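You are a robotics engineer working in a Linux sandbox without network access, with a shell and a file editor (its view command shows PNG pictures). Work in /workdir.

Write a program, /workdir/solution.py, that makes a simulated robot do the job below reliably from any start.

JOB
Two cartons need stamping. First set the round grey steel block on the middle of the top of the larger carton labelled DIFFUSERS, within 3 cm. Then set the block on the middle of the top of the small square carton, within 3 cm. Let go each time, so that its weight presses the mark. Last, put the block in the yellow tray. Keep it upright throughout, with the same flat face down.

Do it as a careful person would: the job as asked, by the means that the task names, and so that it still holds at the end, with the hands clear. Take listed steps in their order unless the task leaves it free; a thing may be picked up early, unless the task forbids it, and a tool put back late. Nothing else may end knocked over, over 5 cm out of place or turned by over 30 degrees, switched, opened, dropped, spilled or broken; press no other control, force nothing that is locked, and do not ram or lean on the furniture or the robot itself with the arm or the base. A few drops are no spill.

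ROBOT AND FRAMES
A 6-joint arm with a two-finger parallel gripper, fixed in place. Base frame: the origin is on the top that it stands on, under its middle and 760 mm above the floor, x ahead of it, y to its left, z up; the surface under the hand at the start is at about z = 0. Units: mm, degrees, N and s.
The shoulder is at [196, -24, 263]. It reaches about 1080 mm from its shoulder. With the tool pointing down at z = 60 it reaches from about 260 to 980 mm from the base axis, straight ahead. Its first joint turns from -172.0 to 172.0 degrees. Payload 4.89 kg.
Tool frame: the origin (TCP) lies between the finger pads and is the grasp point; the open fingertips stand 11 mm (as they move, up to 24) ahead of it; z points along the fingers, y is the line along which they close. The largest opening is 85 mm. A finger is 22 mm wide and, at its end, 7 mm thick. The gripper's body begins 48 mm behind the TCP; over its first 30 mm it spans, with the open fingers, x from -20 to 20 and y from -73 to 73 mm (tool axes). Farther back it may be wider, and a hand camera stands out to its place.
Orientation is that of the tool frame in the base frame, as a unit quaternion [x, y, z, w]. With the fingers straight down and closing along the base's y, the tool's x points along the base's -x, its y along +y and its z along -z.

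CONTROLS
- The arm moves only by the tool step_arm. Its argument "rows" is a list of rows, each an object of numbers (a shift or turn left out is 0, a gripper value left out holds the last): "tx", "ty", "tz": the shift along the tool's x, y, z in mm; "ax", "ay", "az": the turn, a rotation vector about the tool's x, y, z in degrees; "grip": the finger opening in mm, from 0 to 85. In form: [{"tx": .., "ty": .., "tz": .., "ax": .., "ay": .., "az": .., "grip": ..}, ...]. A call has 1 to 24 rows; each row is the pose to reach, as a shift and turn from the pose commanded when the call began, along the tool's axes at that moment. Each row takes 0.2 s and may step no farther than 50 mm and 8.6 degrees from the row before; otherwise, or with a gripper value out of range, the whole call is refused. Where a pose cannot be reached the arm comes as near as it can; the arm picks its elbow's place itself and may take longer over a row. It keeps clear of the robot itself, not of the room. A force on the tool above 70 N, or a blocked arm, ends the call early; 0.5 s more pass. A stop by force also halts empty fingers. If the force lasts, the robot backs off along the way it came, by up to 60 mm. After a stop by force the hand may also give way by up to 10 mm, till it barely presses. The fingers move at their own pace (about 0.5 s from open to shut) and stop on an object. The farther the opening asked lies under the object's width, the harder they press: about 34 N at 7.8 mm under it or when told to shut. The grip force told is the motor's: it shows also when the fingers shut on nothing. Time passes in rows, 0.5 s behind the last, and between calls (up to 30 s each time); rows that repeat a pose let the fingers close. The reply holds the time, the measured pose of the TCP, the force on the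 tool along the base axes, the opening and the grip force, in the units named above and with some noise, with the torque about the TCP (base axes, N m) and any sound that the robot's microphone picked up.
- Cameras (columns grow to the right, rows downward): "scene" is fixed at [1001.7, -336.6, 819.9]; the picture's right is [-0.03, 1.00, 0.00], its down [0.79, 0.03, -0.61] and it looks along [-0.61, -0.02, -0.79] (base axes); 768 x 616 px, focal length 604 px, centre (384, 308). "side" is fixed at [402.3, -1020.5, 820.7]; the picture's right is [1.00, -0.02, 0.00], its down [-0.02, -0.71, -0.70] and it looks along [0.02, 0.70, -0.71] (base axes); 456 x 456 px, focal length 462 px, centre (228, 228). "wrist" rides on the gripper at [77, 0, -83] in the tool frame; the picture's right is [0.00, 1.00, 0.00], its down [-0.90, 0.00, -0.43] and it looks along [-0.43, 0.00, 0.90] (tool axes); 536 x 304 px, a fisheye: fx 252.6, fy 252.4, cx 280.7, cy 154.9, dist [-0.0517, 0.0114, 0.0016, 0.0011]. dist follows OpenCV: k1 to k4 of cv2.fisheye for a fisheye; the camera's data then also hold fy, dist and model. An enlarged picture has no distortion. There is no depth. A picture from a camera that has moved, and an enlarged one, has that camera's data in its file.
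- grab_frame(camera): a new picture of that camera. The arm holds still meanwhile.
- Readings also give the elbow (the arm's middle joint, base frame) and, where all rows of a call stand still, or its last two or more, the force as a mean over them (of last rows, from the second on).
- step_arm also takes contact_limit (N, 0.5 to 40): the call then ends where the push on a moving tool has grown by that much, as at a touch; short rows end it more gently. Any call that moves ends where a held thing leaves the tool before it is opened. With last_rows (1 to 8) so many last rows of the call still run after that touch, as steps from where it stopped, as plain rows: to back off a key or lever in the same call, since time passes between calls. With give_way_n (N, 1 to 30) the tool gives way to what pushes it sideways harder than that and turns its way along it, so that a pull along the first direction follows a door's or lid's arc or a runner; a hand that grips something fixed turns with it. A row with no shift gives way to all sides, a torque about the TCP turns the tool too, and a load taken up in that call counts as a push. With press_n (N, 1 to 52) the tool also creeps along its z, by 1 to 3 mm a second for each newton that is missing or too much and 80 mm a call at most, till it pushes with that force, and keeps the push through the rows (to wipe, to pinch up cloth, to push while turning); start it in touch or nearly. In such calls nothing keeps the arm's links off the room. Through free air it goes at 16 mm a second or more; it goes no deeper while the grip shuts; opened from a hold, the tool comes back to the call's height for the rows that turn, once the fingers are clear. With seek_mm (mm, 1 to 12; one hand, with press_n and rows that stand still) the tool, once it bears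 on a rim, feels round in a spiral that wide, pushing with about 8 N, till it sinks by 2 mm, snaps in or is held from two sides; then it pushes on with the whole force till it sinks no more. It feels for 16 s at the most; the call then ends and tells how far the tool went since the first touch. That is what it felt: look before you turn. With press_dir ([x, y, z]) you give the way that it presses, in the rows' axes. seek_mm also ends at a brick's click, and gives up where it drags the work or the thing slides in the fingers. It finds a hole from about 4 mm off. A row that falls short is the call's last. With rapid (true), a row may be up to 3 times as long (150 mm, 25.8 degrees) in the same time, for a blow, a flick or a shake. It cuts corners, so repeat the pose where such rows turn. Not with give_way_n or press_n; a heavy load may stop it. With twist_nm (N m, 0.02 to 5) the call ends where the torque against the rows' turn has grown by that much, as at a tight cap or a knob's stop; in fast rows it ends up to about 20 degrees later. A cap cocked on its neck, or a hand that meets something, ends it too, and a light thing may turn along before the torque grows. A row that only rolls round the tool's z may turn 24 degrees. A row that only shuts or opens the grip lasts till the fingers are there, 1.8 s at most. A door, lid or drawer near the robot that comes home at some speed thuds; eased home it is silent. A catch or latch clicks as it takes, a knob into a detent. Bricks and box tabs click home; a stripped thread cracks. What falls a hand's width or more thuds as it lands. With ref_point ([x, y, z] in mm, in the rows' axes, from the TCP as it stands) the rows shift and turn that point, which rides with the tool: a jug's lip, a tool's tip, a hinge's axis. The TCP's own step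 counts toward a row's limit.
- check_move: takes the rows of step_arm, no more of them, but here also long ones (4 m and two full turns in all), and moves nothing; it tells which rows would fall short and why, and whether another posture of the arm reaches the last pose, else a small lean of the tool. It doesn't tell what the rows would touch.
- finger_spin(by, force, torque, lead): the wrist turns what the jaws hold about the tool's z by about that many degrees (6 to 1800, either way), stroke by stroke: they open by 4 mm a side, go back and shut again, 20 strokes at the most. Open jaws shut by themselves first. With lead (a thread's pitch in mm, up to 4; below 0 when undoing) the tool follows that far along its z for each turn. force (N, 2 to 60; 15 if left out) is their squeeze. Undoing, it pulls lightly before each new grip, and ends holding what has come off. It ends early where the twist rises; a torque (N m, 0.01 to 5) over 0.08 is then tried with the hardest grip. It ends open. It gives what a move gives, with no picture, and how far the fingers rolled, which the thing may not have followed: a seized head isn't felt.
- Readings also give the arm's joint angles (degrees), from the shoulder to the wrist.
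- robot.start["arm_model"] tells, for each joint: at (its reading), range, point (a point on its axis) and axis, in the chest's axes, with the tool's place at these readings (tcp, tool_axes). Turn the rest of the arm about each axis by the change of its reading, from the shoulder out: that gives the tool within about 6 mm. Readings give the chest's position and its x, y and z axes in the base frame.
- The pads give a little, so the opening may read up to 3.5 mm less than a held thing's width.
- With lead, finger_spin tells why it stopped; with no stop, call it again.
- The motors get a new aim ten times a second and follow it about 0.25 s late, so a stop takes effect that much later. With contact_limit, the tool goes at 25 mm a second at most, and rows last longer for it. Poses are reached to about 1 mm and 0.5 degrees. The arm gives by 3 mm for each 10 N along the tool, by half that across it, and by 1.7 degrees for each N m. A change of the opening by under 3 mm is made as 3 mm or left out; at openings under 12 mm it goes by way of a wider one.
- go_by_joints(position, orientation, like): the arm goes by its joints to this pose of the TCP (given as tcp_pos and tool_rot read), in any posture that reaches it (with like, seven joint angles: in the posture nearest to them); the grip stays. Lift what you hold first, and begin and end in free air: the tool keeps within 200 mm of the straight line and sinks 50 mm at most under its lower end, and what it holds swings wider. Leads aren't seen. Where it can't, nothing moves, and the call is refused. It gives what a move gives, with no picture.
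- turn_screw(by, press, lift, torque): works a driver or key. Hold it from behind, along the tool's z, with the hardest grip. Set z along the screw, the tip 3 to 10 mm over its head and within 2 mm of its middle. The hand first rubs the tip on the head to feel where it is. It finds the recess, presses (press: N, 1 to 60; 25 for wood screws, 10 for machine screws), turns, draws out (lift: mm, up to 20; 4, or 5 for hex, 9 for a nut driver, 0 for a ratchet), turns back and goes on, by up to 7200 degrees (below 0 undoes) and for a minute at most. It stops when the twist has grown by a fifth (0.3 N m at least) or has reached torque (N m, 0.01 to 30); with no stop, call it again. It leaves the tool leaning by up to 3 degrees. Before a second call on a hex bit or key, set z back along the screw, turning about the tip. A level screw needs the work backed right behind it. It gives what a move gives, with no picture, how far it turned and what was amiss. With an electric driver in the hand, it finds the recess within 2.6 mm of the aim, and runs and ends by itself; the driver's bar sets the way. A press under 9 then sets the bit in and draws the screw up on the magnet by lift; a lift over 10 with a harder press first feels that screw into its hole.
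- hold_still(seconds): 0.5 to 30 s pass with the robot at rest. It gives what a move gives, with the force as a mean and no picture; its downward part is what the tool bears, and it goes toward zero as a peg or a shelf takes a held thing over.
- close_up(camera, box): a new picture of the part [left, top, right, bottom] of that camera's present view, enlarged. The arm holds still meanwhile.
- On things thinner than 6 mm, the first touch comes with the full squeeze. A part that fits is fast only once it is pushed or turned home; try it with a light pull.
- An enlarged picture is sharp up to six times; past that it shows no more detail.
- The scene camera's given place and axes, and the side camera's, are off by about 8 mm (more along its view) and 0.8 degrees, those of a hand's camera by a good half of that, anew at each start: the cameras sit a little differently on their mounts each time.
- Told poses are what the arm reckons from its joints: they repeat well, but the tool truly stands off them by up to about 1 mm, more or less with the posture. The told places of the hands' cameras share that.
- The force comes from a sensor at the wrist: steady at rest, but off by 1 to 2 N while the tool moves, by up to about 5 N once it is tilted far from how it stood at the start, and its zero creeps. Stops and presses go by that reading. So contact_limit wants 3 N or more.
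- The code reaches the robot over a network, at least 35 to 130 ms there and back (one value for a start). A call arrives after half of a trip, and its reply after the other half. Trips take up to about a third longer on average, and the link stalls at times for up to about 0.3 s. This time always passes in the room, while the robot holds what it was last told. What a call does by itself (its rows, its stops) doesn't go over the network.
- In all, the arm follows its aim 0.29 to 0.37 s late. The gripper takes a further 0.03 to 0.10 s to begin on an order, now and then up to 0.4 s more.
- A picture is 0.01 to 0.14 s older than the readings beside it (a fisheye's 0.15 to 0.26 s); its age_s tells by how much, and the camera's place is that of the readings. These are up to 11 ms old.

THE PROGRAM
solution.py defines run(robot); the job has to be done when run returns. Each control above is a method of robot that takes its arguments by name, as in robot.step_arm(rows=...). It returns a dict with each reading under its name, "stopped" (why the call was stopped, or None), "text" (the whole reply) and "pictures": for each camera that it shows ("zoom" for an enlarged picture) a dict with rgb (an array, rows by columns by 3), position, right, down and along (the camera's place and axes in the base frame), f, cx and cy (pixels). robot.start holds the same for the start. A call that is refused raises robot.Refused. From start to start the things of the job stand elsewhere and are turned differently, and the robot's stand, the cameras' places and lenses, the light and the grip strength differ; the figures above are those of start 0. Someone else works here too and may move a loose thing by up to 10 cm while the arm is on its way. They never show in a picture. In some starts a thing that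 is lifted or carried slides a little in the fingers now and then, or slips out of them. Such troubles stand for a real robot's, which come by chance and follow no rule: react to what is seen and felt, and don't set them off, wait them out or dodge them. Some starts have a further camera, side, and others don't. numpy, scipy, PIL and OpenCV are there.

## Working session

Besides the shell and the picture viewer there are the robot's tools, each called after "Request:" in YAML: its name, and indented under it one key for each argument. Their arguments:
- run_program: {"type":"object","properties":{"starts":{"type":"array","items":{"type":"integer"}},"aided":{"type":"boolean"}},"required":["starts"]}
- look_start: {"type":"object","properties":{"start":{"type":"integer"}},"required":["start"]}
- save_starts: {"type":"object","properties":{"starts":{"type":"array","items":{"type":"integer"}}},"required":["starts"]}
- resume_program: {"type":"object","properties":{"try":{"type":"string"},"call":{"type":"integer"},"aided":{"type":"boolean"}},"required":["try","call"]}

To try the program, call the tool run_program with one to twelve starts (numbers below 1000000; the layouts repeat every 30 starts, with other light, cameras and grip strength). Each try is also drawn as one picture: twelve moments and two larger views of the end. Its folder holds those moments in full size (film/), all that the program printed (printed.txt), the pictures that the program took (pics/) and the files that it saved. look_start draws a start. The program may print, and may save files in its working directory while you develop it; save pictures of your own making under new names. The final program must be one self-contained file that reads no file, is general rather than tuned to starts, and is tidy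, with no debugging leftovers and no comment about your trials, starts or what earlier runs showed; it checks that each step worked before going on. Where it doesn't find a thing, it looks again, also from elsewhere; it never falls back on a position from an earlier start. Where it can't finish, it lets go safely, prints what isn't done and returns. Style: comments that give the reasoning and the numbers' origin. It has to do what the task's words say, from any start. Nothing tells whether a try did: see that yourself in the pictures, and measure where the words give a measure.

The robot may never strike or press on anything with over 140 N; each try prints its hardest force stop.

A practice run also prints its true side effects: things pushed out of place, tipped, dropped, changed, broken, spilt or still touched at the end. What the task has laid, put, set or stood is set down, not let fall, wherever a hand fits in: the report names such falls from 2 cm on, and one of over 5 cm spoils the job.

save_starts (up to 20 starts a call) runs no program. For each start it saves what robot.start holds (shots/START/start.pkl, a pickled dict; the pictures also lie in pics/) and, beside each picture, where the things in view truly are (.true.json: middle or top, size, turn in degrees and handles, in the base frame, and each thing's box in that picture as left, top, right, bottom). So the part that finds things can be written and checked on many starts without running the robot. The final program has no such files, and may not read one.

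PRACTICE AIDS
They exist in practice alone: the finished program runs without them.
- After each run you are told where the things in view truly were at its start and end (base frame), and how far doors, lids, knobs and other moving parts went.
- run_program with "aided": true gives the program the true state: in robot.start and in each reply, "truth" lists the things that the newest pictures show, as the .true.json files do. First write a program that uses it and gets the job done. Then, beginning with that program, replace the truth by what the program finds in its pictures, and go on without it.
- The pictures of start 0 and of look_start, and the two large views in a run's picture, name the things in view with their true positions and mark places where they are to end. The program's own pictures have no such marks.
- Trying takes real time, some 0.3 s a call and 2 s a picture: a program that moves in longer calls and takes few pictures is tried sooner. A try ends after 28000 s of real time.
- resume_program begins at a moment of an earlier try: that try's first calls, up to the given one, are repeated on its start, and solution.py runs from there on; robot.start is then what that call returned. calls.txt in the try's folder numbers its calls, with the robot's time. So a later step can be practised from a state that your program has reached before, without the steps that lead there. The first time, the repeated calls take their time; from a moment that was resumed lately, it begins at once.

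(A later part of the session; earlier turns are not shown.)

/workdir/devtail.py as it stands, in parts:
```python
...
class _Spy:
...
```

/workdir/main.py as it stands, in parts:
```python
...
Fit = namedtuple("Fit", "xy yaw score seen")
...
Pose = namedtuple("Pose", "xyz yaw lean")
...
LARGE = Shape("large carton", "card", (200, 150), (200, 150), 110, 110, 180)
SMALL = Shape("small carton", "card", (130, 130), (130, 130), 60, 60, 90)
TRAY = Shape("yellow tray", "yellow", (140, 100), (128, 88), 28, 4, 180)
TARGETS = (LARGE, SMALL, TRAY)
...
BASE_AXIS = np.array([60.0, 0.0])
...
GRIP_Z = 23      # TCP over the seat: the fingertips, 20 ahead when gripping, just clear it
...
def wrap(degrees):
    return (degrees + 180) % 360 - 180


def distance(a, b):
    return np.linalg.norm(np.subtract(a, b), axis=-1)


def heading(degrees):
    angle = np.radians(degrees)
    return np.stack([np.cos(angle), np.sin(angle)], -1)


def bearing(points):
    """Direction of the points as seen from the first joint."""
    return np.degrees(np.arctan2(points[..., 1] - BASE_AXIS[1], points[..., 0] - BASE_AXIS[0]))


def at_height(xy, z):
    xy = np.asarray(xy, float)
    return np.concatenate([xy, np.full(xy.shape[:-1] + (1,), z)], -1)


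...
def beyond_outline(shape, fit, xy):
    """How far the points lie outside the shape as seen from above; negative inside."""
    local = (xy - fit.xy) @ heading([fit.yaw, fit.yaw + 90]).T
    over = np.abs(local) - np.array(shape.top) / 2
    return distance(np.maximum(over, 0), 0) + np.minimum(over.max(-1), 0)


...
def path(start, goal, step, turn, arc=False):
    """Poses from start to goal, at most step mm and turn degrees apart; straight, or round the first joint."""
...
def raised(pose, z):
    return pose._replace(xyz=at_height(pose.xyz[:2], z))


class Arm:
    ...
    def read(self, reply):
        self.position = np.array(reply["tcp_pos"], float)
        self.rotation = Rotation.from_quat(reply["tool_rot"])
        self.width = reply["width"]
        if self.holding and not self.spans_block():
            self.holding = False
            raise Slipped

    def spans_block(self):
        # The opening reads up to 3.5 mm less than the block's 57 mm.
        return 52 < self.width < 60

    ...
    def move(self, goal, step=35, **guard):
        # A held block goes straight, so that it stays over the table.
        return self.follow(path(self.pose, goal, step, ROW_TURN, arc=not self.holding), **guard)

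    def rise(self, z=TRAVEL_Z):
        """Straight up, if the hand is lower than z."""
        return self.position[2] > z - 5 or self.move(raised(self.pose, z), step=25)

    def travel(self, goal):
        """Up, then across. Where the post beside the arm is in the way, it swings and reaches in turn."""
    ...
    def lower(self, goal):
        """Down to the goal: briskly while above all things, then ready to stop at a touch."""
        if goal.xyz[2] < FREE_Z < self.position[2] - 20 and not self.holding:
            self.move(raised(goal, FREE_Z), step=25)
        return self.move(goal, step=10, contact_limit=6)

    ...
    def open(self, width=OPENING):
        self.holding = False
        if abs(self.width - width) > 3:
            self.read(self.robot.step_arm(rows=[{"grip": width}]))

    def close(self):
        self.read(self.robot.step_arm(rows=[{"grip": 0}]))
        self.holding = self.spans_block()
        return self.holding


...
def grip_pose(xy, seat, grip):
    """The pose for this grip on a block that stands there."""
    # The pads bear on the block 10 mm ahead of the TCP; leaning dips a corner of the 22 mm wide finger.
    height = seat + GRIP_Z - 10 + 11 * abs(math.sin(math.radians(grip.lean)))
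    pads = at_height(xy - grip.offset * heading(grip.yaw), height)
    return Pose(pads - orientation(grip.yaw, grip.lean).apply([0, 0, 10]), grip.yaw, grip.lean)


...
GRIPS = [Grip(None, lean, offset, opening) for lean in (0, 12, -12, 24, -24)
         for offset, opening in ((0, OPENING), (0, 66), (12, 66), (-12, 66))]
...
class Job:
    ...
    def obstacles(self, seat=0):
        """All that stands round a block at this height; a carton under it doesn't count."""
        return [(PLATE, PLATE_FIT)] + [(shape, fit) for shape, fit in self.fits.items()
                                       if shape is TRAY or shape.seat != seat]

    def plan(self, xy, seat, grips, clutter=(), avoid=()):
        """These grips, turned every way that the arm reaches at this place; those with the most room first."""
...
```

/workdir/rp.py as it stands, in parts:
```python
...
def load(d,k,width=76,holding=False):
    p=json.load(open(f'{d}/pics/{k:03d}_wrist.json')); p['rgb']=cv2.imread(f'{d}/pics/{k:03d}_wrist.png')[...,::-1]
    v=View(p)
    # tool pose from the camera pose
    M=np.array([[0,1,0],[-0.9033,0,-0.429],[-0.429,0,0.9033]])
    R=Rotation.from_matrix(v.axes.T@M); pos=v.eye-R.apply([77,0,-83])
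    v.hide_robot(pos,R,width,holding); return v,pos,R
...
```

View /workdir/view/b.jpg

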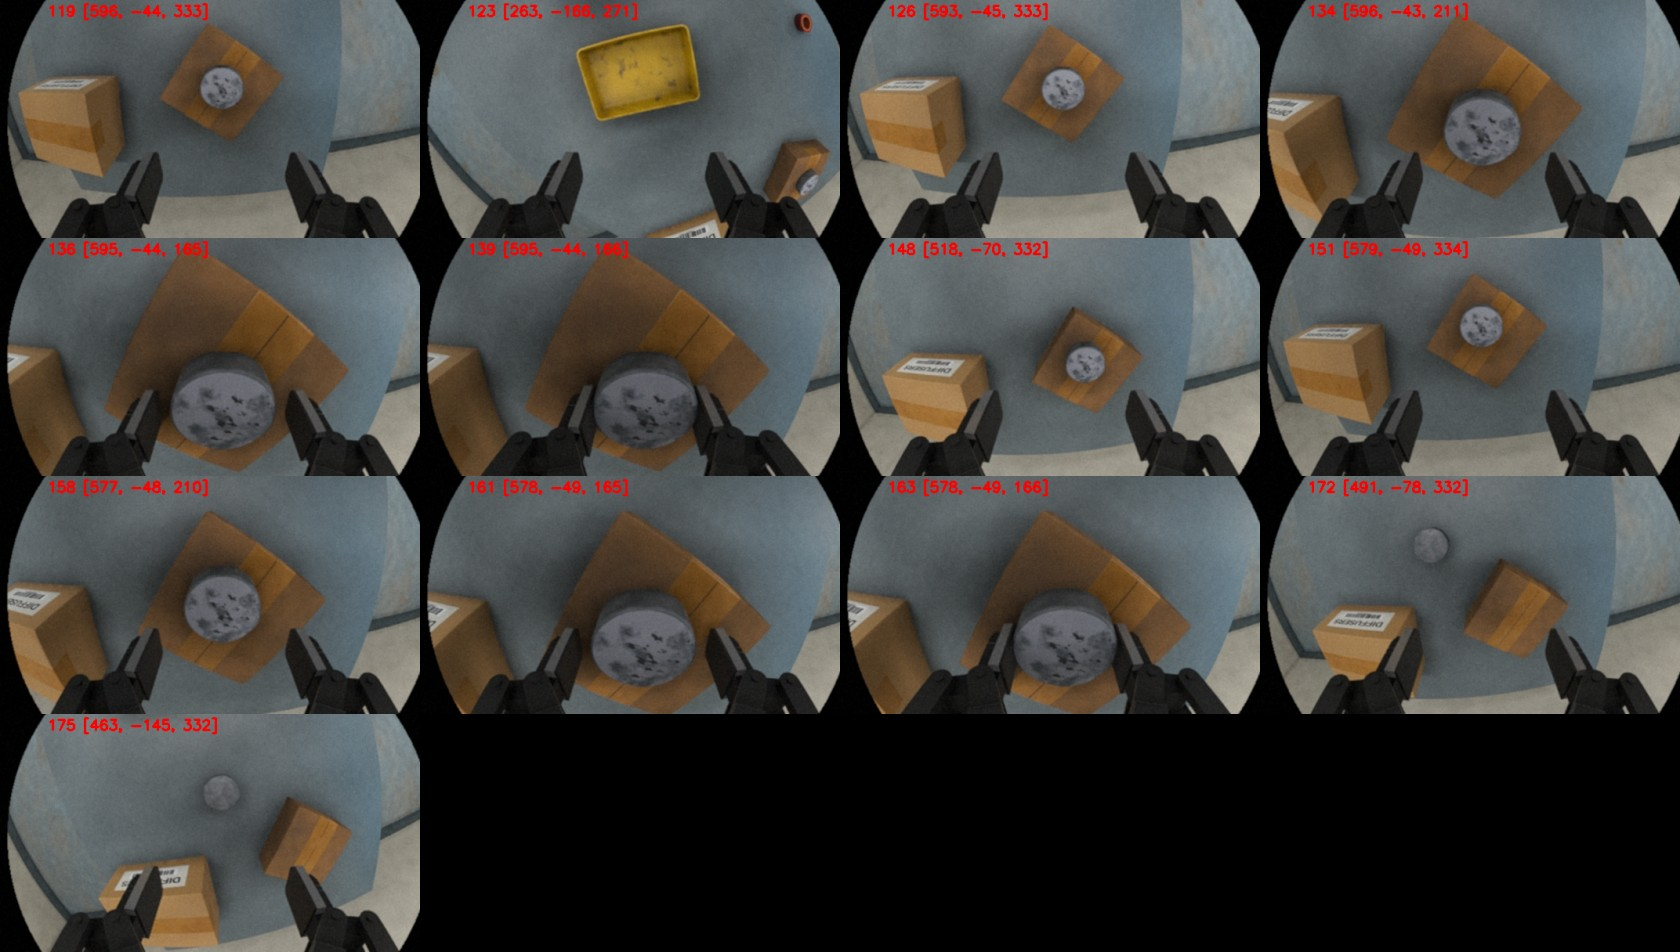

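View /workdir/view/a.jpg

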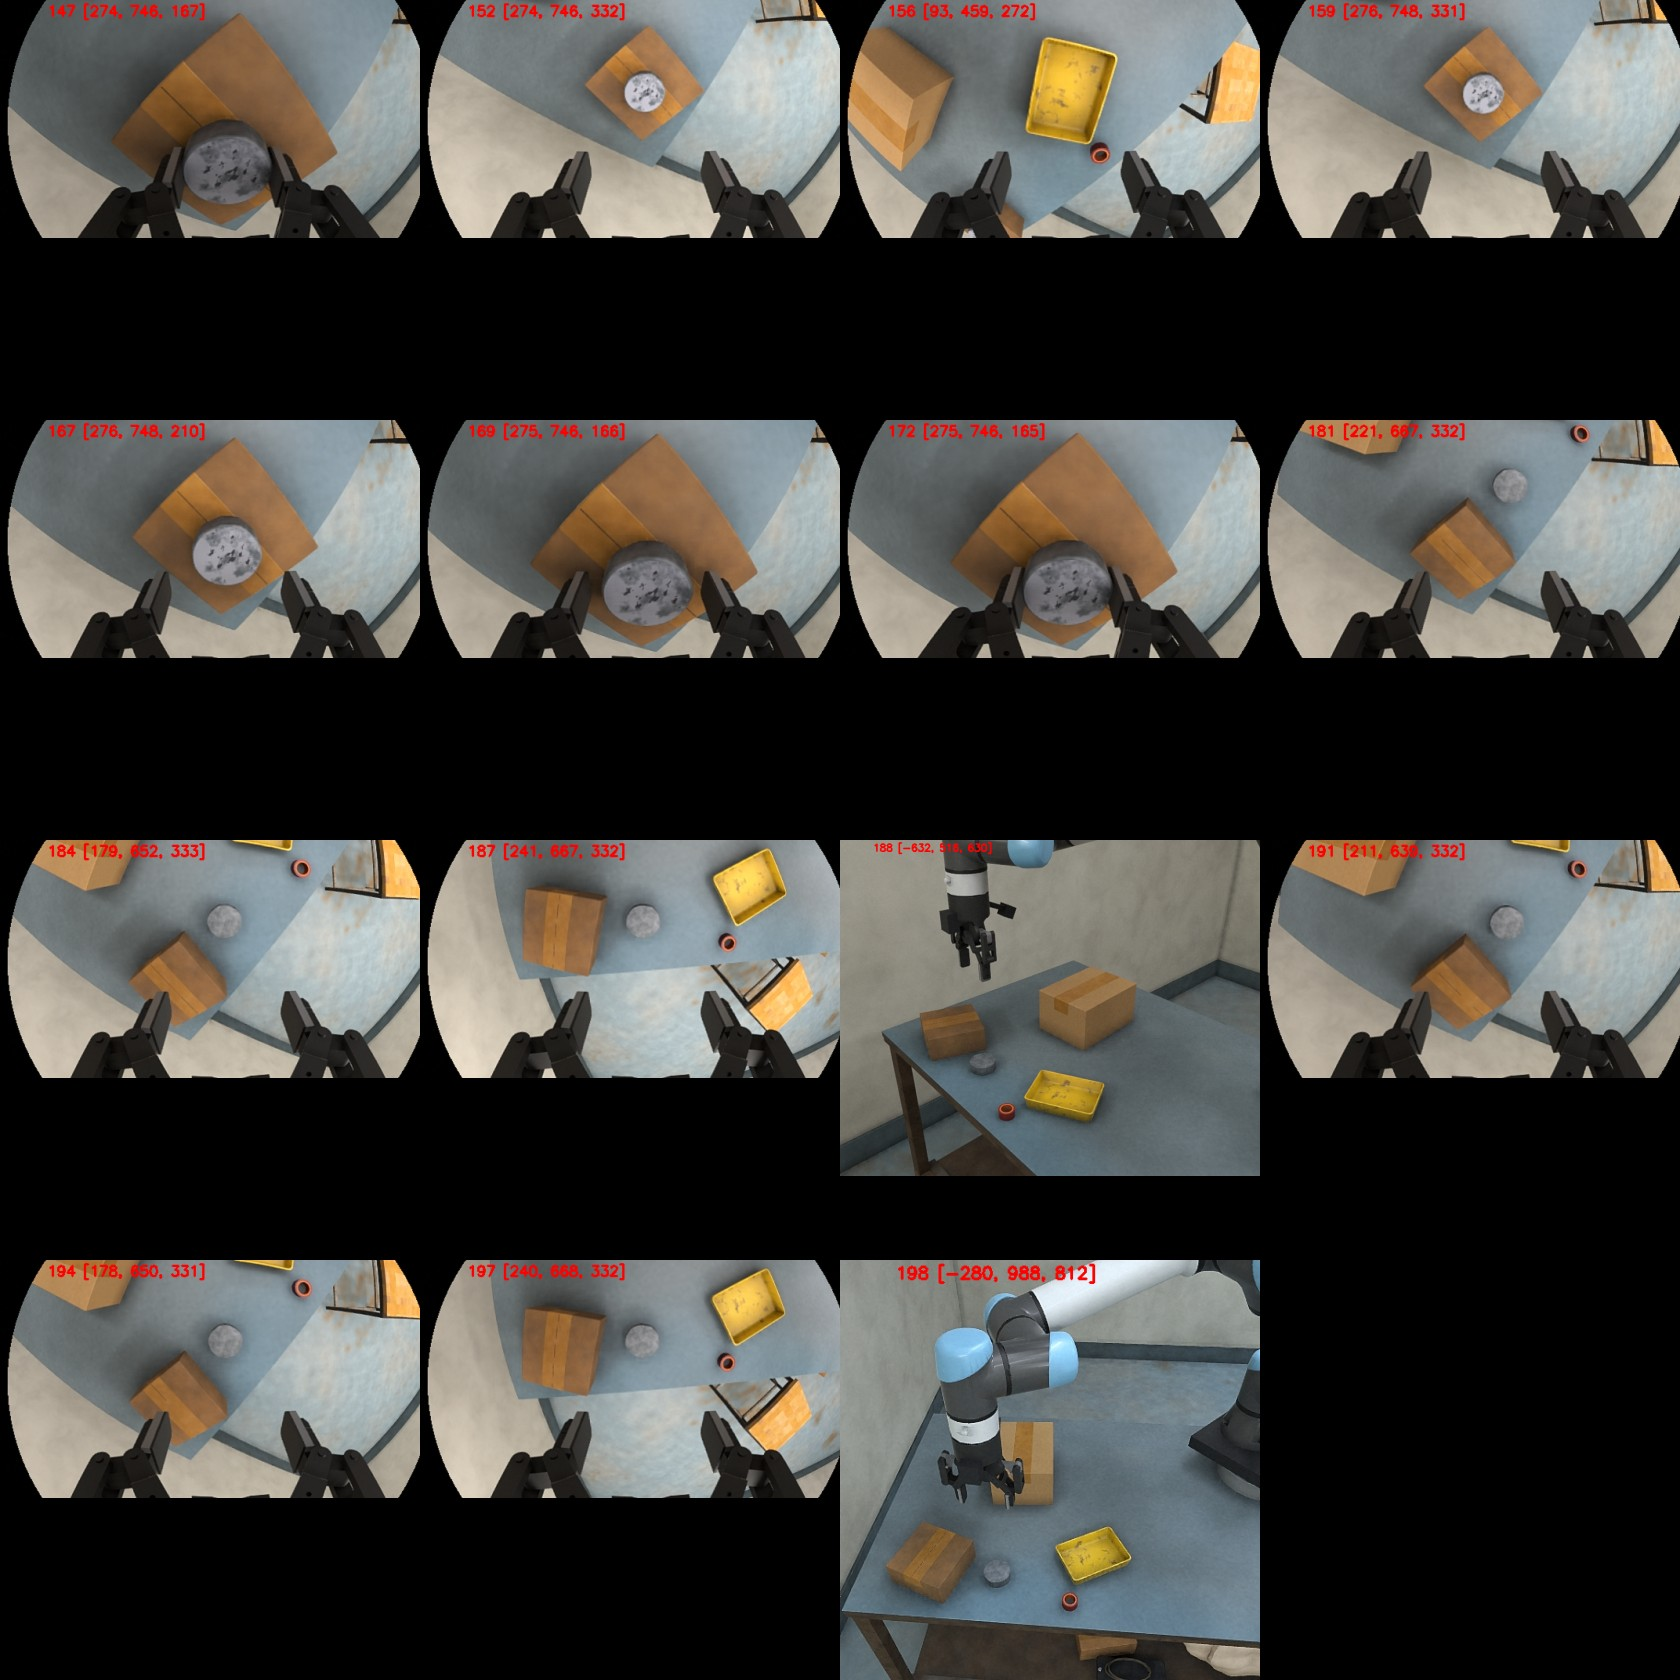

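```bash
cd /workdir && cat > falls.py <<'EOF'
import re,glob,sys,numpy as np
for f in sorted(sum((glob.glob(f'runs/{p}*/trace.txt') for p in sys.argv[1:]),[])):
    prev=None
    for l in open(f):
        m=re.match(r'\s+(\d+) step_arm ([\d.]+) \[(.*?)\] F \[(.*?)\] w ([\d.]+) (.*)\(\[(.*?)\], (\d+)\)',l)
        if not m: continue
        p=np.array(eval(m[3])); w=float(m[5]); b=np.array(eval(m[7])); t=float(m[2])
        if prev and 52<prev[1]<60 and w<52:
            print(f[5:-10],'hand',prev[0].round(),'->',p.round(),'block lands',b,'tilt',m[8],'| from start',np.linalg.norm(b[:2]-prev[0][:2]).round(),'of',np.linalg.norm(p[:2]-prev[0][:2]).round(), m[6][:30])
        prev=(p,w,t)
EOF
python3 falls.py 00 012 014 018; grep -n -B2 -A12 "block_near" runs/018_start1037/trace.txt | sed -n 1,70p | cut -c1-160
```

```text
006_start21 hand [ 135. -362.  190.] -> [ 121. -467.  200.] block lands [ 130. -401.   11.] tilt 0 | from start 40.0 of 106.0 stopped in row 4: the held thi
006_start21 hand [  67. -806.  189.] -> [ 184. -730.  190.] block lands [ 122. -770.  120.] tilt 0 | from start 66.0 of 140.0 stopped in row 5: the held thi
006_start21 hand [ 353. -632.  189.] -> [ 244. -381.  190.] block lands [ 247. -431.   11.] tilt 0 | from start 227.0 of 273.0 stopped in row 9: the held thi
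006_start26 hand [ 624. -436.   23.] -> [ 623. -436.  128.] block lands [ 623. -436.   11.] tilt 0 | from start 1.0 of 1.0 stopped in row 5: the held thi
006_start26 hand [ 574. -456.   23.] -> [ 574. -456.  146.] block lands [ 576. -458.   11.] tilt 0 | from start 3.0 of 0.0 stopped in row 6: the held thi
006_start26 hand [ 518. -656.  190.] -> [ 706. -343.  189.] block lands [ 672. -400.   11.] tilt 0 | from start 299.0 of 366.0 stopped in row 11: the held th
007_start41 hand [ 60. 357.  23.] -> [ 60. 357. 135.] block lands [ 47. 362.  11.] tilt 0 | from start 14.0 of 1.0 stopped in row 5: the held thi
007_start41 hand [ 47. 363.  22.] -> [ 47. 362. 191.] block lands [ 48. 361.  11.] tilt 0 | from start 2.0 of 1.0 stopped in row 7: the held thi
007_start41 hand [ 47. 361.  22.] -> [ 47. 361. 129.] block lands [ 50. 360.  11.] tilt 0 | from start 4.0 of 1.0 stopped in row 5: the held thi
007_start49 hand [ 504. -647.  190.] -> [ 574. -509.  190.] block lands [ 536. -576.  120.] tilt 0 | from start 78.0 of 155.0 stopped in row 5: the held thi
007_start53 hand [587. 372. 134.] -> [587. 372. 189.] block lands [587. 372. 120.] tilt 0 | from start 0.0 of 0.0 stopped in row 3: the held thi
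007_start53 hand [586. 373. 134.] -> [587. 374. 190.] block lands [586. 374. 120.] tilt 0 | from start 1.0 of 0.0 stopped in row 3: the held thi
007_start53 hand [394. 598. 190.] -> [397.  16. 191.] block lands [396.  17. 149.] tilt 5 | from start 581.0 of 582.0  
007_start55 hand [ 560. -491.   84.] -> [ 560. -492.  178.] block lands [ 560. -493.   71.] tilt 0 | from start 2.0 of 0.0 stopped in row 5: the held thi
007_start56 hand [ 623. -437.   23.] -> [ 623. -437.  128.] block lands [ 625. -434.   11.] tilt 0 | from start 4.0 of 0.0 stopped in row 5: the held thi
007_start56 hand [ 625. -433.   24.] -> [ 625. -433.  122.] block lands [ 626. -433.   11.] tilt 0 | from start 1.0 of 0.0 stopped in row 5: the held thi
007_start56 hand [ 732. -302.   84.] -> [ 732. -302.  182.] block lands [ 732. -300.   71.] tilt 0 | from start 2.0 of 0.0 stopped in row 5: the held thi
012_start41 hand [ 60. 356.  73.] -> [137. 389.  73.] block lands [ 79. 366.  11.] tilt 0 | from start 21.0 of 84.0 stopped in row 5: the held thi
012_start41 hand [292. 818.  84.] -> [293. 819. 106.] block lands [291. 819.  71.] tilt 0 | from start 1.0 of 1.0 stopped in row 1: the held thi
012_start41 hand [179. 664.  23.] -> [179. 663.  73.] block lands [179. 664.  11.] tilt 0 | from start 0.0 of 0.0 stopped in row 2: the held thi
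012_start53 hand [522. 449. 155.] -> [474. 505. 133.] block lands [498. 482.  11.] tilt 0 | from start 41.0 of 73.0 stopped in row 4: the held thi
012_start53 hand [497. 483.  26.] -> [496. 483. 154.] block lands [500. 481.  11.] tilt 0 | from start 4.0 of 1.0 stopped in row 6: the held thi
012_start53 hand [499. 484.  25.] -> [499. 484. 155.] block lands [503. 480.  11.] tilt 0 | from start 6.0 of 0.0 stopped in row 6: the held thi
012_start53 hand [394. 600.  84.] -> [395. 600. 106.] block lands [393. 601.  71.] tilt 0 | from start 2.0 of 1.0 stopped in row 1: the held thi
012_start53 hand [383. 403. 104.] -> [379. 321.  73.] block lands [381. 368.  11.] tilt 0 | from start 35.0 of 83.0 stopped in row 5: the held thi
012_start53 hand [380. 369.  23.] -> [380. 368. 104.] block lands [379. 368.  11.] tilt 0 | from start 1.0 of 0.0 stopped in row 4: the held thi
012_start53 hand [379. 369.  23.] -> [380. 368. 104.] block lands [405. 362.  11.] tilt 0 | from start 26.0 of 0.0 stopped in row 4: the held thi
012_start53 hand [405. 362.  24.] -> [405. 362. 106.] block lands [404. 361.  11.] tilt 0 | from start 1.0 of 0.0 stopped in row 5: the held thi
012_start53 hand [393. 263.  73.] -> [386. 205.  73.] block lands [392. 255.  11.] tilt 0 | from start 8.0 of 58.0 stopped in row 4: the held thi
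012_start55 hand [ 494. -228.   22.] -> [ 494. -228.   73.] block lands [ 496. -226.   11.] tilt 0 | from start 3.0 of 0.0 stopped in row 3: the held thi
012_start55 hand [ 403. -672.  154.] -> [ 468. -597.  156.] block lands [ 452. -621.  120.] tilt 0 | from start 71.0 of 99.0 stopped in row 5: the held thi
014_start82 hand [345. -27.  73.] -> [ 329. -126.   73.] block lands [ 328. -126.   11.] tilt 0 | from start 100.0 of 100.0 stopped in row 5: the held thi
014_start83 hand [392. 601.  84.] -> [392. 601. 105.] block lands [391. 601.  71.] tilt 0 | from start 1.0 of 1.0 stopped in row 1: the held thi
014_start83 hand [381. 403. 104.] -> [377. 315.  74.] block lands [381. 359.  11.] tilt 0 | from start 44.0 of 88.0 stopped in row 5: the held thi
014_start86 hand [ 622. -438.   24.] -> [ 622. -438.   79.] block lands [ 621. -442.   11.] tilt 0 | from start 4.0 of 1.0 stopped in row 3: the held thi
014_start86 hand [ 620. -442.   24.] -> [ 620. -442.   78.] block lands [ 617. -439.   11.] tilt 0 | from start 4.0 of 0.0 stopped in row 3: the held thi
018_start1031 hand [ 60. 356.  73.] -> [150. 395.  73.] block lands [152. 396.  11.] tilt 0 | from start 100.0 of 98.0 stopped in row 5: the held thi
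018_start1031 hand [385. 492. 154.] -> [362. 578. 156.] block lands [379. 515. 120.] tilt 0 | from start 23.0 of 89.0 stopped in row 5: the held thi
018_start1042 hand [ 115. -501.  134.] -> [ 115. -501.  154.] block lands [ 115. -499.  120.] tilt 0 | from start 2.0 of 0.0  
39-   41 step_arm 40.6 [418.0, -341.8, 68.2] F [-0.1, -0.1, 0.5] w 75.8  ([419.0, -347.0, 11.0], 0)
40-     look 42 cal 
41:block_near (7) -> ([420.3, -346.7] 0 0.99 <<run_path>.View object at 0x7f4019097770>)  ERR [-0.8, 1.1]
42-   43 step_arm 43.3 [420.3, -347.0, 22.8] F [-0.5, 0.3, 0.1] w 75.8  ([419.0, -347.0, 11.0], 0)
43-     look 44 cal 
44:block_near (6) -> ([420.3, -346.7] 0 0.99 <<run_path>.View object at 0x7f4019097770>)  ERR [-0.8, 1.1]
45-   45 step_arm 45.1 [420.2, -347.0, 23.0] F [-0.5, 0.1, 0.1] w 55.9  ([419.0, -347.0, 11.0], 0)
46-     look 46 cal 
47-plan_placing (large carton) -> ([340.3, -591.3, 133.0] -64.64 0) 
48-   48 step_arm 46.6 [420.0, -347.0, 72.8] F [-0.4, 0.0, -4.2] w 55.9  ([419.0, -347.0, 61.0], 0)
49-   49 step_arm 48.2 [389.1, -441.8, 155.0] F [-0.3, 0.4, -4.5] w 55.9  ([388.0, -441.0, 143.0], 0)
50-     look 50 cal small e6 s0.61 slide 0.5
51-   51 step_arm 50.1 [359.1, -535.0, 154.5] F [-0.1, 0.1, -4.7] w 55.9  ([358.0, -534.0, 143.0], 0)
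52-     look 52 cal slide 0.0
53-   53 step_arm 51.6 [340.2, -591.3, 155.4] F [-0.3, 0.2, -4.7] w 55.9  ([339.0, -591.0, 144.0], 0)
54-     look 54 cal slide 0.0
55-carry (([340.3, -591.3, 133.0] -64.64 0)) -> True 
56-stays_put (large carton) -> True 
--
77-   73 step_arm 69.4 [337.6, -589.5, 178.0] F [-0.5, 0.2, 0.2] w 77.0  ([339.0, -591.0, 120.0], 0)
78-     look 74 cal 
79:block_near (7) -> ([340.6, -588.9] 110 1.00 <<run_path>.View object at 0x7f4019571e20>)  ERR [1.2, 2.3]
80-   75 step_arm 70.8 [340.8, -589.0, 149.8] F [-0.3, 0.1, 0.1] w 77.0  ([339.0, -591.0, 120.0], 0)
81-   76 step_arm 72.1 [340.9, -589.5, 133.3] F [-0.5, 0.1, 0.1] w 77.0  ([339.0, -591.0, 120.0], 0)
82-     look 77 cal 
83:block_near (6) -> None 
84-   78 step_arm 73.6 [341.0, -588.5, 189.9] F [-0.5, -0.3, -0.2] w 77.0  ([339.0, -591.0, 120.0], 0)
85-   80 step_arm 74.9 [340.0, -588.9, 274.9] F [-0.3, -0.1, -0.7] w 77.0  ([339.0, -591.0, 120.0], 0)
86-     look 81 cal large e5 s0.71 
87-locate_block () -> None ([339.1, -587.8] 110 1.00 <<run_path>.View object at 0x7f4019572de0>) ERR [2.8, 1.5]
88-plan_placing (small carton) -> ([566.0, -242.5, 83.0] -25.61 0) 
89-plan_picking (small carton) -> (-64.60 0 0 76) 
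90-   85 step_arm 76.9 [338.9, -588.4, 189.8] F [-0.5, 0.0, 0.5] w 77.0  ([339.0, -591.0, 120.0], 0)
91-   86 step_arm 78.1 [339.2, -587.6, 178.6] F [-0.3, -0.1, 0.0] w 77.0  ([339.0, -591.0, 120.0], 0)
92-     look 87 cal 
93:block_near (7) -> ([340.5, -589.5] 110 0.99 <<run_path>.View object at 0x7f4019572d50>)  ERR [0.7, 1.9]
94-   88 step_arm 79.4 [340.0, -589.1, 150.0] F [-0.4, 0.2, 0.5] w 77.0  ([339.0, -591.0, 120.0], 0)
95-   89 step_arm 80.8 [340.5, -590.2, 132.9] F [-0.7, 0.4, 0.4] w 77.0  ([339.0, -591.0, 120.0], 0)
96-     look 90 cal 
97:block_near (6) -> None 
98-   91 step_arm 82.2 [340.4, -590.2, 190.1] F [-0.5, -0.4, -0.3] w 77.0  ([339.0, -591.0, 120.0], 0)
99-   93 step_arm 83.5 [340.5, -589.9, 275.1] F [-0.4, 0.1, -0.3] w 77.0  ([339.0, -591.0, 120.0], 0)
100-     look 94 cal large e6 s0.69 
101-locate_block () -> None ([339.1, -587.9] 110 1.00 <<run_path>.View object at 0x7f4019571e20>) ERR [2.8, 1.5]
102-plan_placing (small carton) -> ([566.0, -242.5, 83.0] -25.61 0) 
103-plan_picking (small carton) -> (-64.60 0 0 76) 
104-   98 step_arm 85.6 [339.4, -587.2, 189.5] F [-0.1, 0.0, 0.7] w 77.0  ([339.0, -591.0, 120.0], 0)
105-   99 step_arm 86.7 [338.6, -587.8, 178.3] F [0.0, 0.1, 0.4] w 77.0  ([339.0, -591.0, 120.0], 0)
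106-     look 100 cal 
107:block_near (7) -> ([341.2, -590.3] 110 0.99 <<run_path>.View object at 0x7f4019572de0>)  ERR [-0.3, 2.3]
108-   101 step_arm 88.0 [341.9, -590.1, 149.9] F [-0.1, -0.2, 0.3] w 77.0  ([339.0, -591.0, 120.0], 0)
109-   102 step_arm 89.4 [341.0, -590.7, 133.2] F [-0.6, 0.4, -0.2] w 77.0  ([339.0, -591.0, 120.0], 0)
110-     look 103 cal 
111:block_near (6) -> None 
112-   104 step_arm 90.8 [340.9, -590.5, 190.0] F [-0.5, -0.2, -0.2] w 77.0  ([339.0, -591.0, 120.0], 0)
113-   106 step_arm 92.1 [341.6, -590.1, 275.0] F [-0.3, 0.4, -0.2] w 77.0  ([339.0, -591.0, 120.0], 0)
114-     look 107 cal large e5 s0.70 
115-locate_block () -> None ([338.9, -587.9] 110 1.00 <<run_path>.View object at 0x7f4019572d50>) ERR [2.8, 1.3]
116-plan_placing (small carton) -> ([566.0, -242.5, 83.0] -25.61 0) 
117-plan_picking (small carton) -> (-64.62 0 0 76) 
118-   111 step_arm 94.2 [338.3, -588.5, 189.2] F [-0.4, -0.1, 0.3] w 77.0  ([339.0, -591.0, 120.0], 0)
119-   112 step_arm 95.3 [339.3, -587.6, 179.3] F [-0.5, -0.5, -0.1] w 77.0  ([339.0, -591.0, 120.0], 0)
120-     look 113 cal 
121:block_near (7) -> ([341.0, -589.9] 110 1.00 <<run_path>.View object at 0x7f4019571e20>)  ERR [0.2, 2.3]
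122-   114 step_arm 96.6 [341.1, -589.6, 149.7] F [-0.5, 0.3, 0.6] w 77.0  ([339.0, -591.0, 120.0], 0)
123-   115 step_arm 98.0 [340.6, -590.3, 133.1] F [-0.5, 0.1, 0.3] w 77.0  ([339.0, -591.0, 120.0], 0)
124-     look 116 cal 
125:block_near (6) -> None 
126-   117 step_arm 99.5 [340.5, -590.0, 189.9] F [-0.3, -0.1, -0.5] w 77.0  ([339.0, -591.0, 120.0], 0)
127-   119 step_arm 100.8 [341.5, -589.3, 274.8] F [-0.7, 0.0, -0.4] w 77.0  ([339.0, -591.0, 120.0], 0)
```

```bash
cd /workdir && cat drop_tail.py; cat > lay.py <<'EOF'
import json,glob,numpy as np
from main import *
N = {LARGE: 'stock box', SMALL: 'small cardboard box', TRAY: 'yellow parts tray'}
def layout(n):
    T={}
    for f in glob.glob(f'shots/{n}/pics/*.true.json'):
        d=json.load(open(f)); d=d if isinstance(d,list) else d.get('things',d)
        for t in d: T[t['name']]=t
    return T
if __name__=='__main__':
    print(layout(0)); tot=[]
    for n in range(30):
        T=layout(n); fits={s:Fit(np.array(T[N[s]]['centre'][:2]),T[N[s]].get('turn',T[N[s]].get('yaw')),1,1) for s in TARGETS}
        tape=T.get('insulating tape roll'); pts=[np.array(T['steel bench block']['centre'][:2])]+[fits[s].xy for s in TARGETS]; out=[]
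        for a,b in zip(pts,pts[1:]):
            P=np.array([p.xyz[:2] for p in path(Pose(at_height(a,0),0,0),Pose(at_height(b,0),0,0),1,1000)])
            h=np.zeros(len(P),bool)
            for s in TARGETS:
                d=beyond_outline(s,fits[s],P); h|=(d>-5)&(d<28.5)
            if tape: h|=distance(P,tape['centre'][:2])<45
            out+= [len(P),int(h.sum())]
        print(n,out); tot.append(out)
    print(np.mean(tot,0))
EOF
python3 lay.py
```

```text
PLANS = {0: [(TRAY, 0, 28), (TRAY, 55, 30)], 1: [(TRAY, 0, 42)], 2: [(TRAY, 0, 58)], 3: [(TRAY, 0, 72)], 4: [(TRAY, 62, 0)], 5: [(TRAY, 84, 0)]}
KEYS = {}
def run(robot):
    import zlib
    spy = _Spy(robot); job = Job(spy)
    key = KEYS[tuple(int(round(v, -1)) for v in spy.T['yellow parts tray']['centre'][:2])]
    try:
        job.survey(); job.arm.open(); job.calibrate()
        for shape in TARGETS: job.locate_shape(shape)
        for shape, a, b in PLANS[key]:
            while True:
                try:
                    job.locate_block(); job.pick(shape); fit = job.fits[shape]
                    pose = job.plan_placing(shape, job.grip)
                    pose = pose._replace(xyz=pose.xyz + at_height(a * heading(fit.yaw) + b * heading(fit.yaw + 90), 0))
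                    if job.carry(pose): break
                except Slipped: job.arm.rise(); job.let_go(0, OPENING)
            job.let_go(0, 85); job.arm.rise(); job.look_from_above(job.block.xy, 220)
            print('released at', shape.name, a, b, 'pic', spy.n, [(n[:9], t['centre'], t['tilt'], t['yaw']) for n, t in spy.T.items() if 'block' in n or 'tray' in n])
            job.arm.open(); job.deliver(TRAY)
            print('recovered', [(n[:9], t['centre'], t['tilt'], t['yaw']) for n, t in spy.T.items() if 'block' in n or 'tray' in n])
    except Unfinished as e: print('stopped', e)
    finally: _pk.dump(spy.log, open('log.pkl', 'wb'))
    job.withdraw()
KEYS = {(450, -300): 0, (300, -380): 1, (190, -480): 2, (280, 430): 3, (270, -260): 4, (170, -490): 5}
{'steel bench block': {'name': 'steel bench block', 'centre': [522.0, -304.0, 11.0], 'size': [57.0, 57.0, 22.0], 'yaw': 78.0, 'tilt': 0, 'foot_top_z': [0.0, 22.0], 'box': [399, 365, 436, 404]}, 'stock box': {'name': 'stock box', 'centre': [326.0, -566.0, 55.0], 'size': [200.0, 150.0, 110.0], 'yaw': -129.0, 'tilt': 0, 'foot_top_z': [0.0, 110.0], 'box': [185, 191, 339, 341]}, 'small cardboard box': {'name': 'small cardboard box', 'centre': [667.0, -443.0, 30.0], 'size': [130.0, 130.0, 60.0], 'yaw': -8.0, 'tilt': 0, 'foot_top_z': [0.0, 60.0], 'box': [253, 405, 371, 527]}, 'yellow parts tray': {'name': 'yellow parts tray', 'centre': [290.0, -301.0, 14.0], 'size': [140.0, 100.0, 28.0], 'yaw': 84.0, 'tilt': 0, 'foot_top_z': [0.0, 28.0], 'box': [378, 241, 462, 298]}}
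0 [328, 33, 363, 77, 403, 69]
1 [536, 44, 403, 69, 212, 63]
2 [476, 136, 227, 59, 188, 59]
3 [273, 36, 444, 72, 282, 66]
4 [249, 37, 497, 70, 514, 77]
5 [238, 38, 201, 63, 335, 82]
6 [450, 103, 339, 67, 388, 77]
7 [429, 33, 371, 72, 716, 75]
8 [623, 103, 350, 78, 226, 74]
9 [352, 36, 472, 73, 529, 68]
10 [452, 205, 330, 76, 234, 70]
11 [361, 38, 342, 74, 345, 74]
12 [280, 35, 413, 67, 476, 80]
13 [348, 47, 395, 75, 510, 69]
14 [330, 45, 325, 67, 437, 83]
15 [574, 111, 266, 71, 308, 69]
16 [492, 99, 300, 71, 399, 83]
17 [260, 39, 416, 75, 237, 83]
18 [631, 109, 473, 79, 421, 76]
19 [249, 93, 200, 37, 248, 78]
20 [356, 37, 519, 67, 603, 75]
21 [435, 39, 331, 73, 408, 73]
22 [537, 109, 542, 80, 412, 71]
23 [391, 37, 297, 70, 590, 75]
24 [533, 33, 347, 78, 448, 70]
25 [494, 136, 236, 67, 200, 75]
26 [245, 36, 413, 68, 263, 74]
27 [235, 34, 340, 87, 419, 73]
28 [347, 34, 296, 73, 391, 81]
29 [336, 38, 373, 70, 650, 76]
[394.66666667  65.1        360.7         70.83333333 393.06666667
  73.93333333]
```

```bash
cd /workdir && cat > edge_tail.py <<'EOF'

# (shape, clearance, release width, offsets of the block's middle beyond the edge)
D = (26, 22, 17, 12, 7, 2)
PLANS = {(522, -304): (SMALL, 22, 64, D), (354, -117): (SMALL, 6, 64, D), (349, -317): (SMALL, 6, 57.5, D),
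         (488, -376): (LARGE, 6, 64, D), (324, 126): (LARGE, 6, 57.5, D), (432, 15): (LARGE, 22, 64, D),
         (421, -143): (TRAY, 6, 64, D + (-3,)), (-8, 384): (TRAY, 6, 57.5, D + (-3,)), (402, -338): (TRAY, 22, 64, D + (-3,))}
def run(robot):
    spy = _Spy(robot); job = Job(spy); arm = job.arm
    N = {LARGE: 'stock box', SMALL: 'small cardboard box', TRAY: 'yellow parts tray'}
    B = lambda: spy.T['steel bench block']
    shape, c, w, offs = PLANS[tuple(int(v) for v in B()['centre'][:2])]
    def sync():
        for name in ['scene', 'side']: spy.grab_frame(camera=name)
        job.fits = {s: Fit(np.array(spy.T[N[s]]['centre'][:2]), spy.T[N[s]]['yaw'], 1, 1) for s in TARGETS}
    for d in offs:
        sync(); b = B(); t0 = b['tilt']
        if 10 < t0 < 170: print('on its side or leaning; end'); break
        xy = np.array(b['centre'][:2]); seat = b['centre'][2] - 11
        g = next(job.plan(xy, seat, [x for x in GRIPS if x.lean == 0 and x.offset == 0]))
        arm.open(g.opening); pose = grip_pose(xy, seat, g)
        arm.travel(raised(pose, 190)); arm.lower(pose)
        if not arm.close(): print('no grip'); break
        fit = job.fits[shape]; mid = np.mean([f.xy for f in job.fits.values()] + [BASE_AXIS + (fit.xy - BASE_AXIS) * 0.3], 0)
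        def room(k):
            p = fit.xy + heading(fit.yaw + 90 * k) * (shape.top[k % 2] / 2 + 70)
            return min([beyond_outline(s, f, p) for s, f in job.obstacles() if s is not shape] + [110]) - 0.1 * distance(p, mid)
        k = max(range(4), key=room); n = fit.yaw + 90 * k
        p = fit.xy + heading(n) * (shape.top[k % 2] / 2 + d)
        yaw = min((n + 90, n - 90), key=lambda y: abs(wrap(y - bearing(p))))
        pose = Pose(at_height(p, shape.height + GRIP_Z + c), yaw, 0)
        try:
            arm.travel(raised(pose, 190)); arm.move(pose, step=15); arm.move(pose); before = list(B()['centre'])
        except Slipped: print('slipped'); arm.open(); arm.rise(); continue
        arm.holding = False
        r = spy.step_arm(rows=[{'grip': w}] * 4); note = f"w {r['width']} F {r['contact_force']} block {B()['centre']} tilt {B()['tilt']}"
        if w < 60:
            r = spy.step_arm(rows=[{'grip': 0}] * 3); note += f" | shut: w {r['width']} tilt {B()['tilt']}"
            arm.read(r); arm.rise()
            if arm.spans_block():
                note += f" | lifted tilt {B()['tilt']} z {B()['centre'][2] - arm.position[2]:.0f}"
                arm.holding = True; q = fit.xy + heading(n) * (shape.top[k % 2] / 2 + 60)
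                arm.travel(Pose(at_height(q, 190), yaw, 0)); arm.move(Pose(at_height(q, 15), yaw, 0), step=5, contact_limit=5)
        else: arm.read(r)
        arm.open(); arm.rise(); arm.move(raised(arm.pose, 300)); sync()
        print(shape.name, 'c', c, 'w', w, 'd', d, 'true d', beyond_outline(shape, fit, np.array(before[:2])).round(), 'z', before[2], '=>', 'FLIP' if abs(B()['tilt'] - t0) > 20 else 'ok', B()['tilt'],
              'went', distance(B()['centre'][:2], before[:2]).round(), 'thing moved', distance(job.fits[shape].xy, fit.xy).round(), note)
EOF
cat main.py devtail.py edge_tail.py > solution.py
```

```text
(no output)
```

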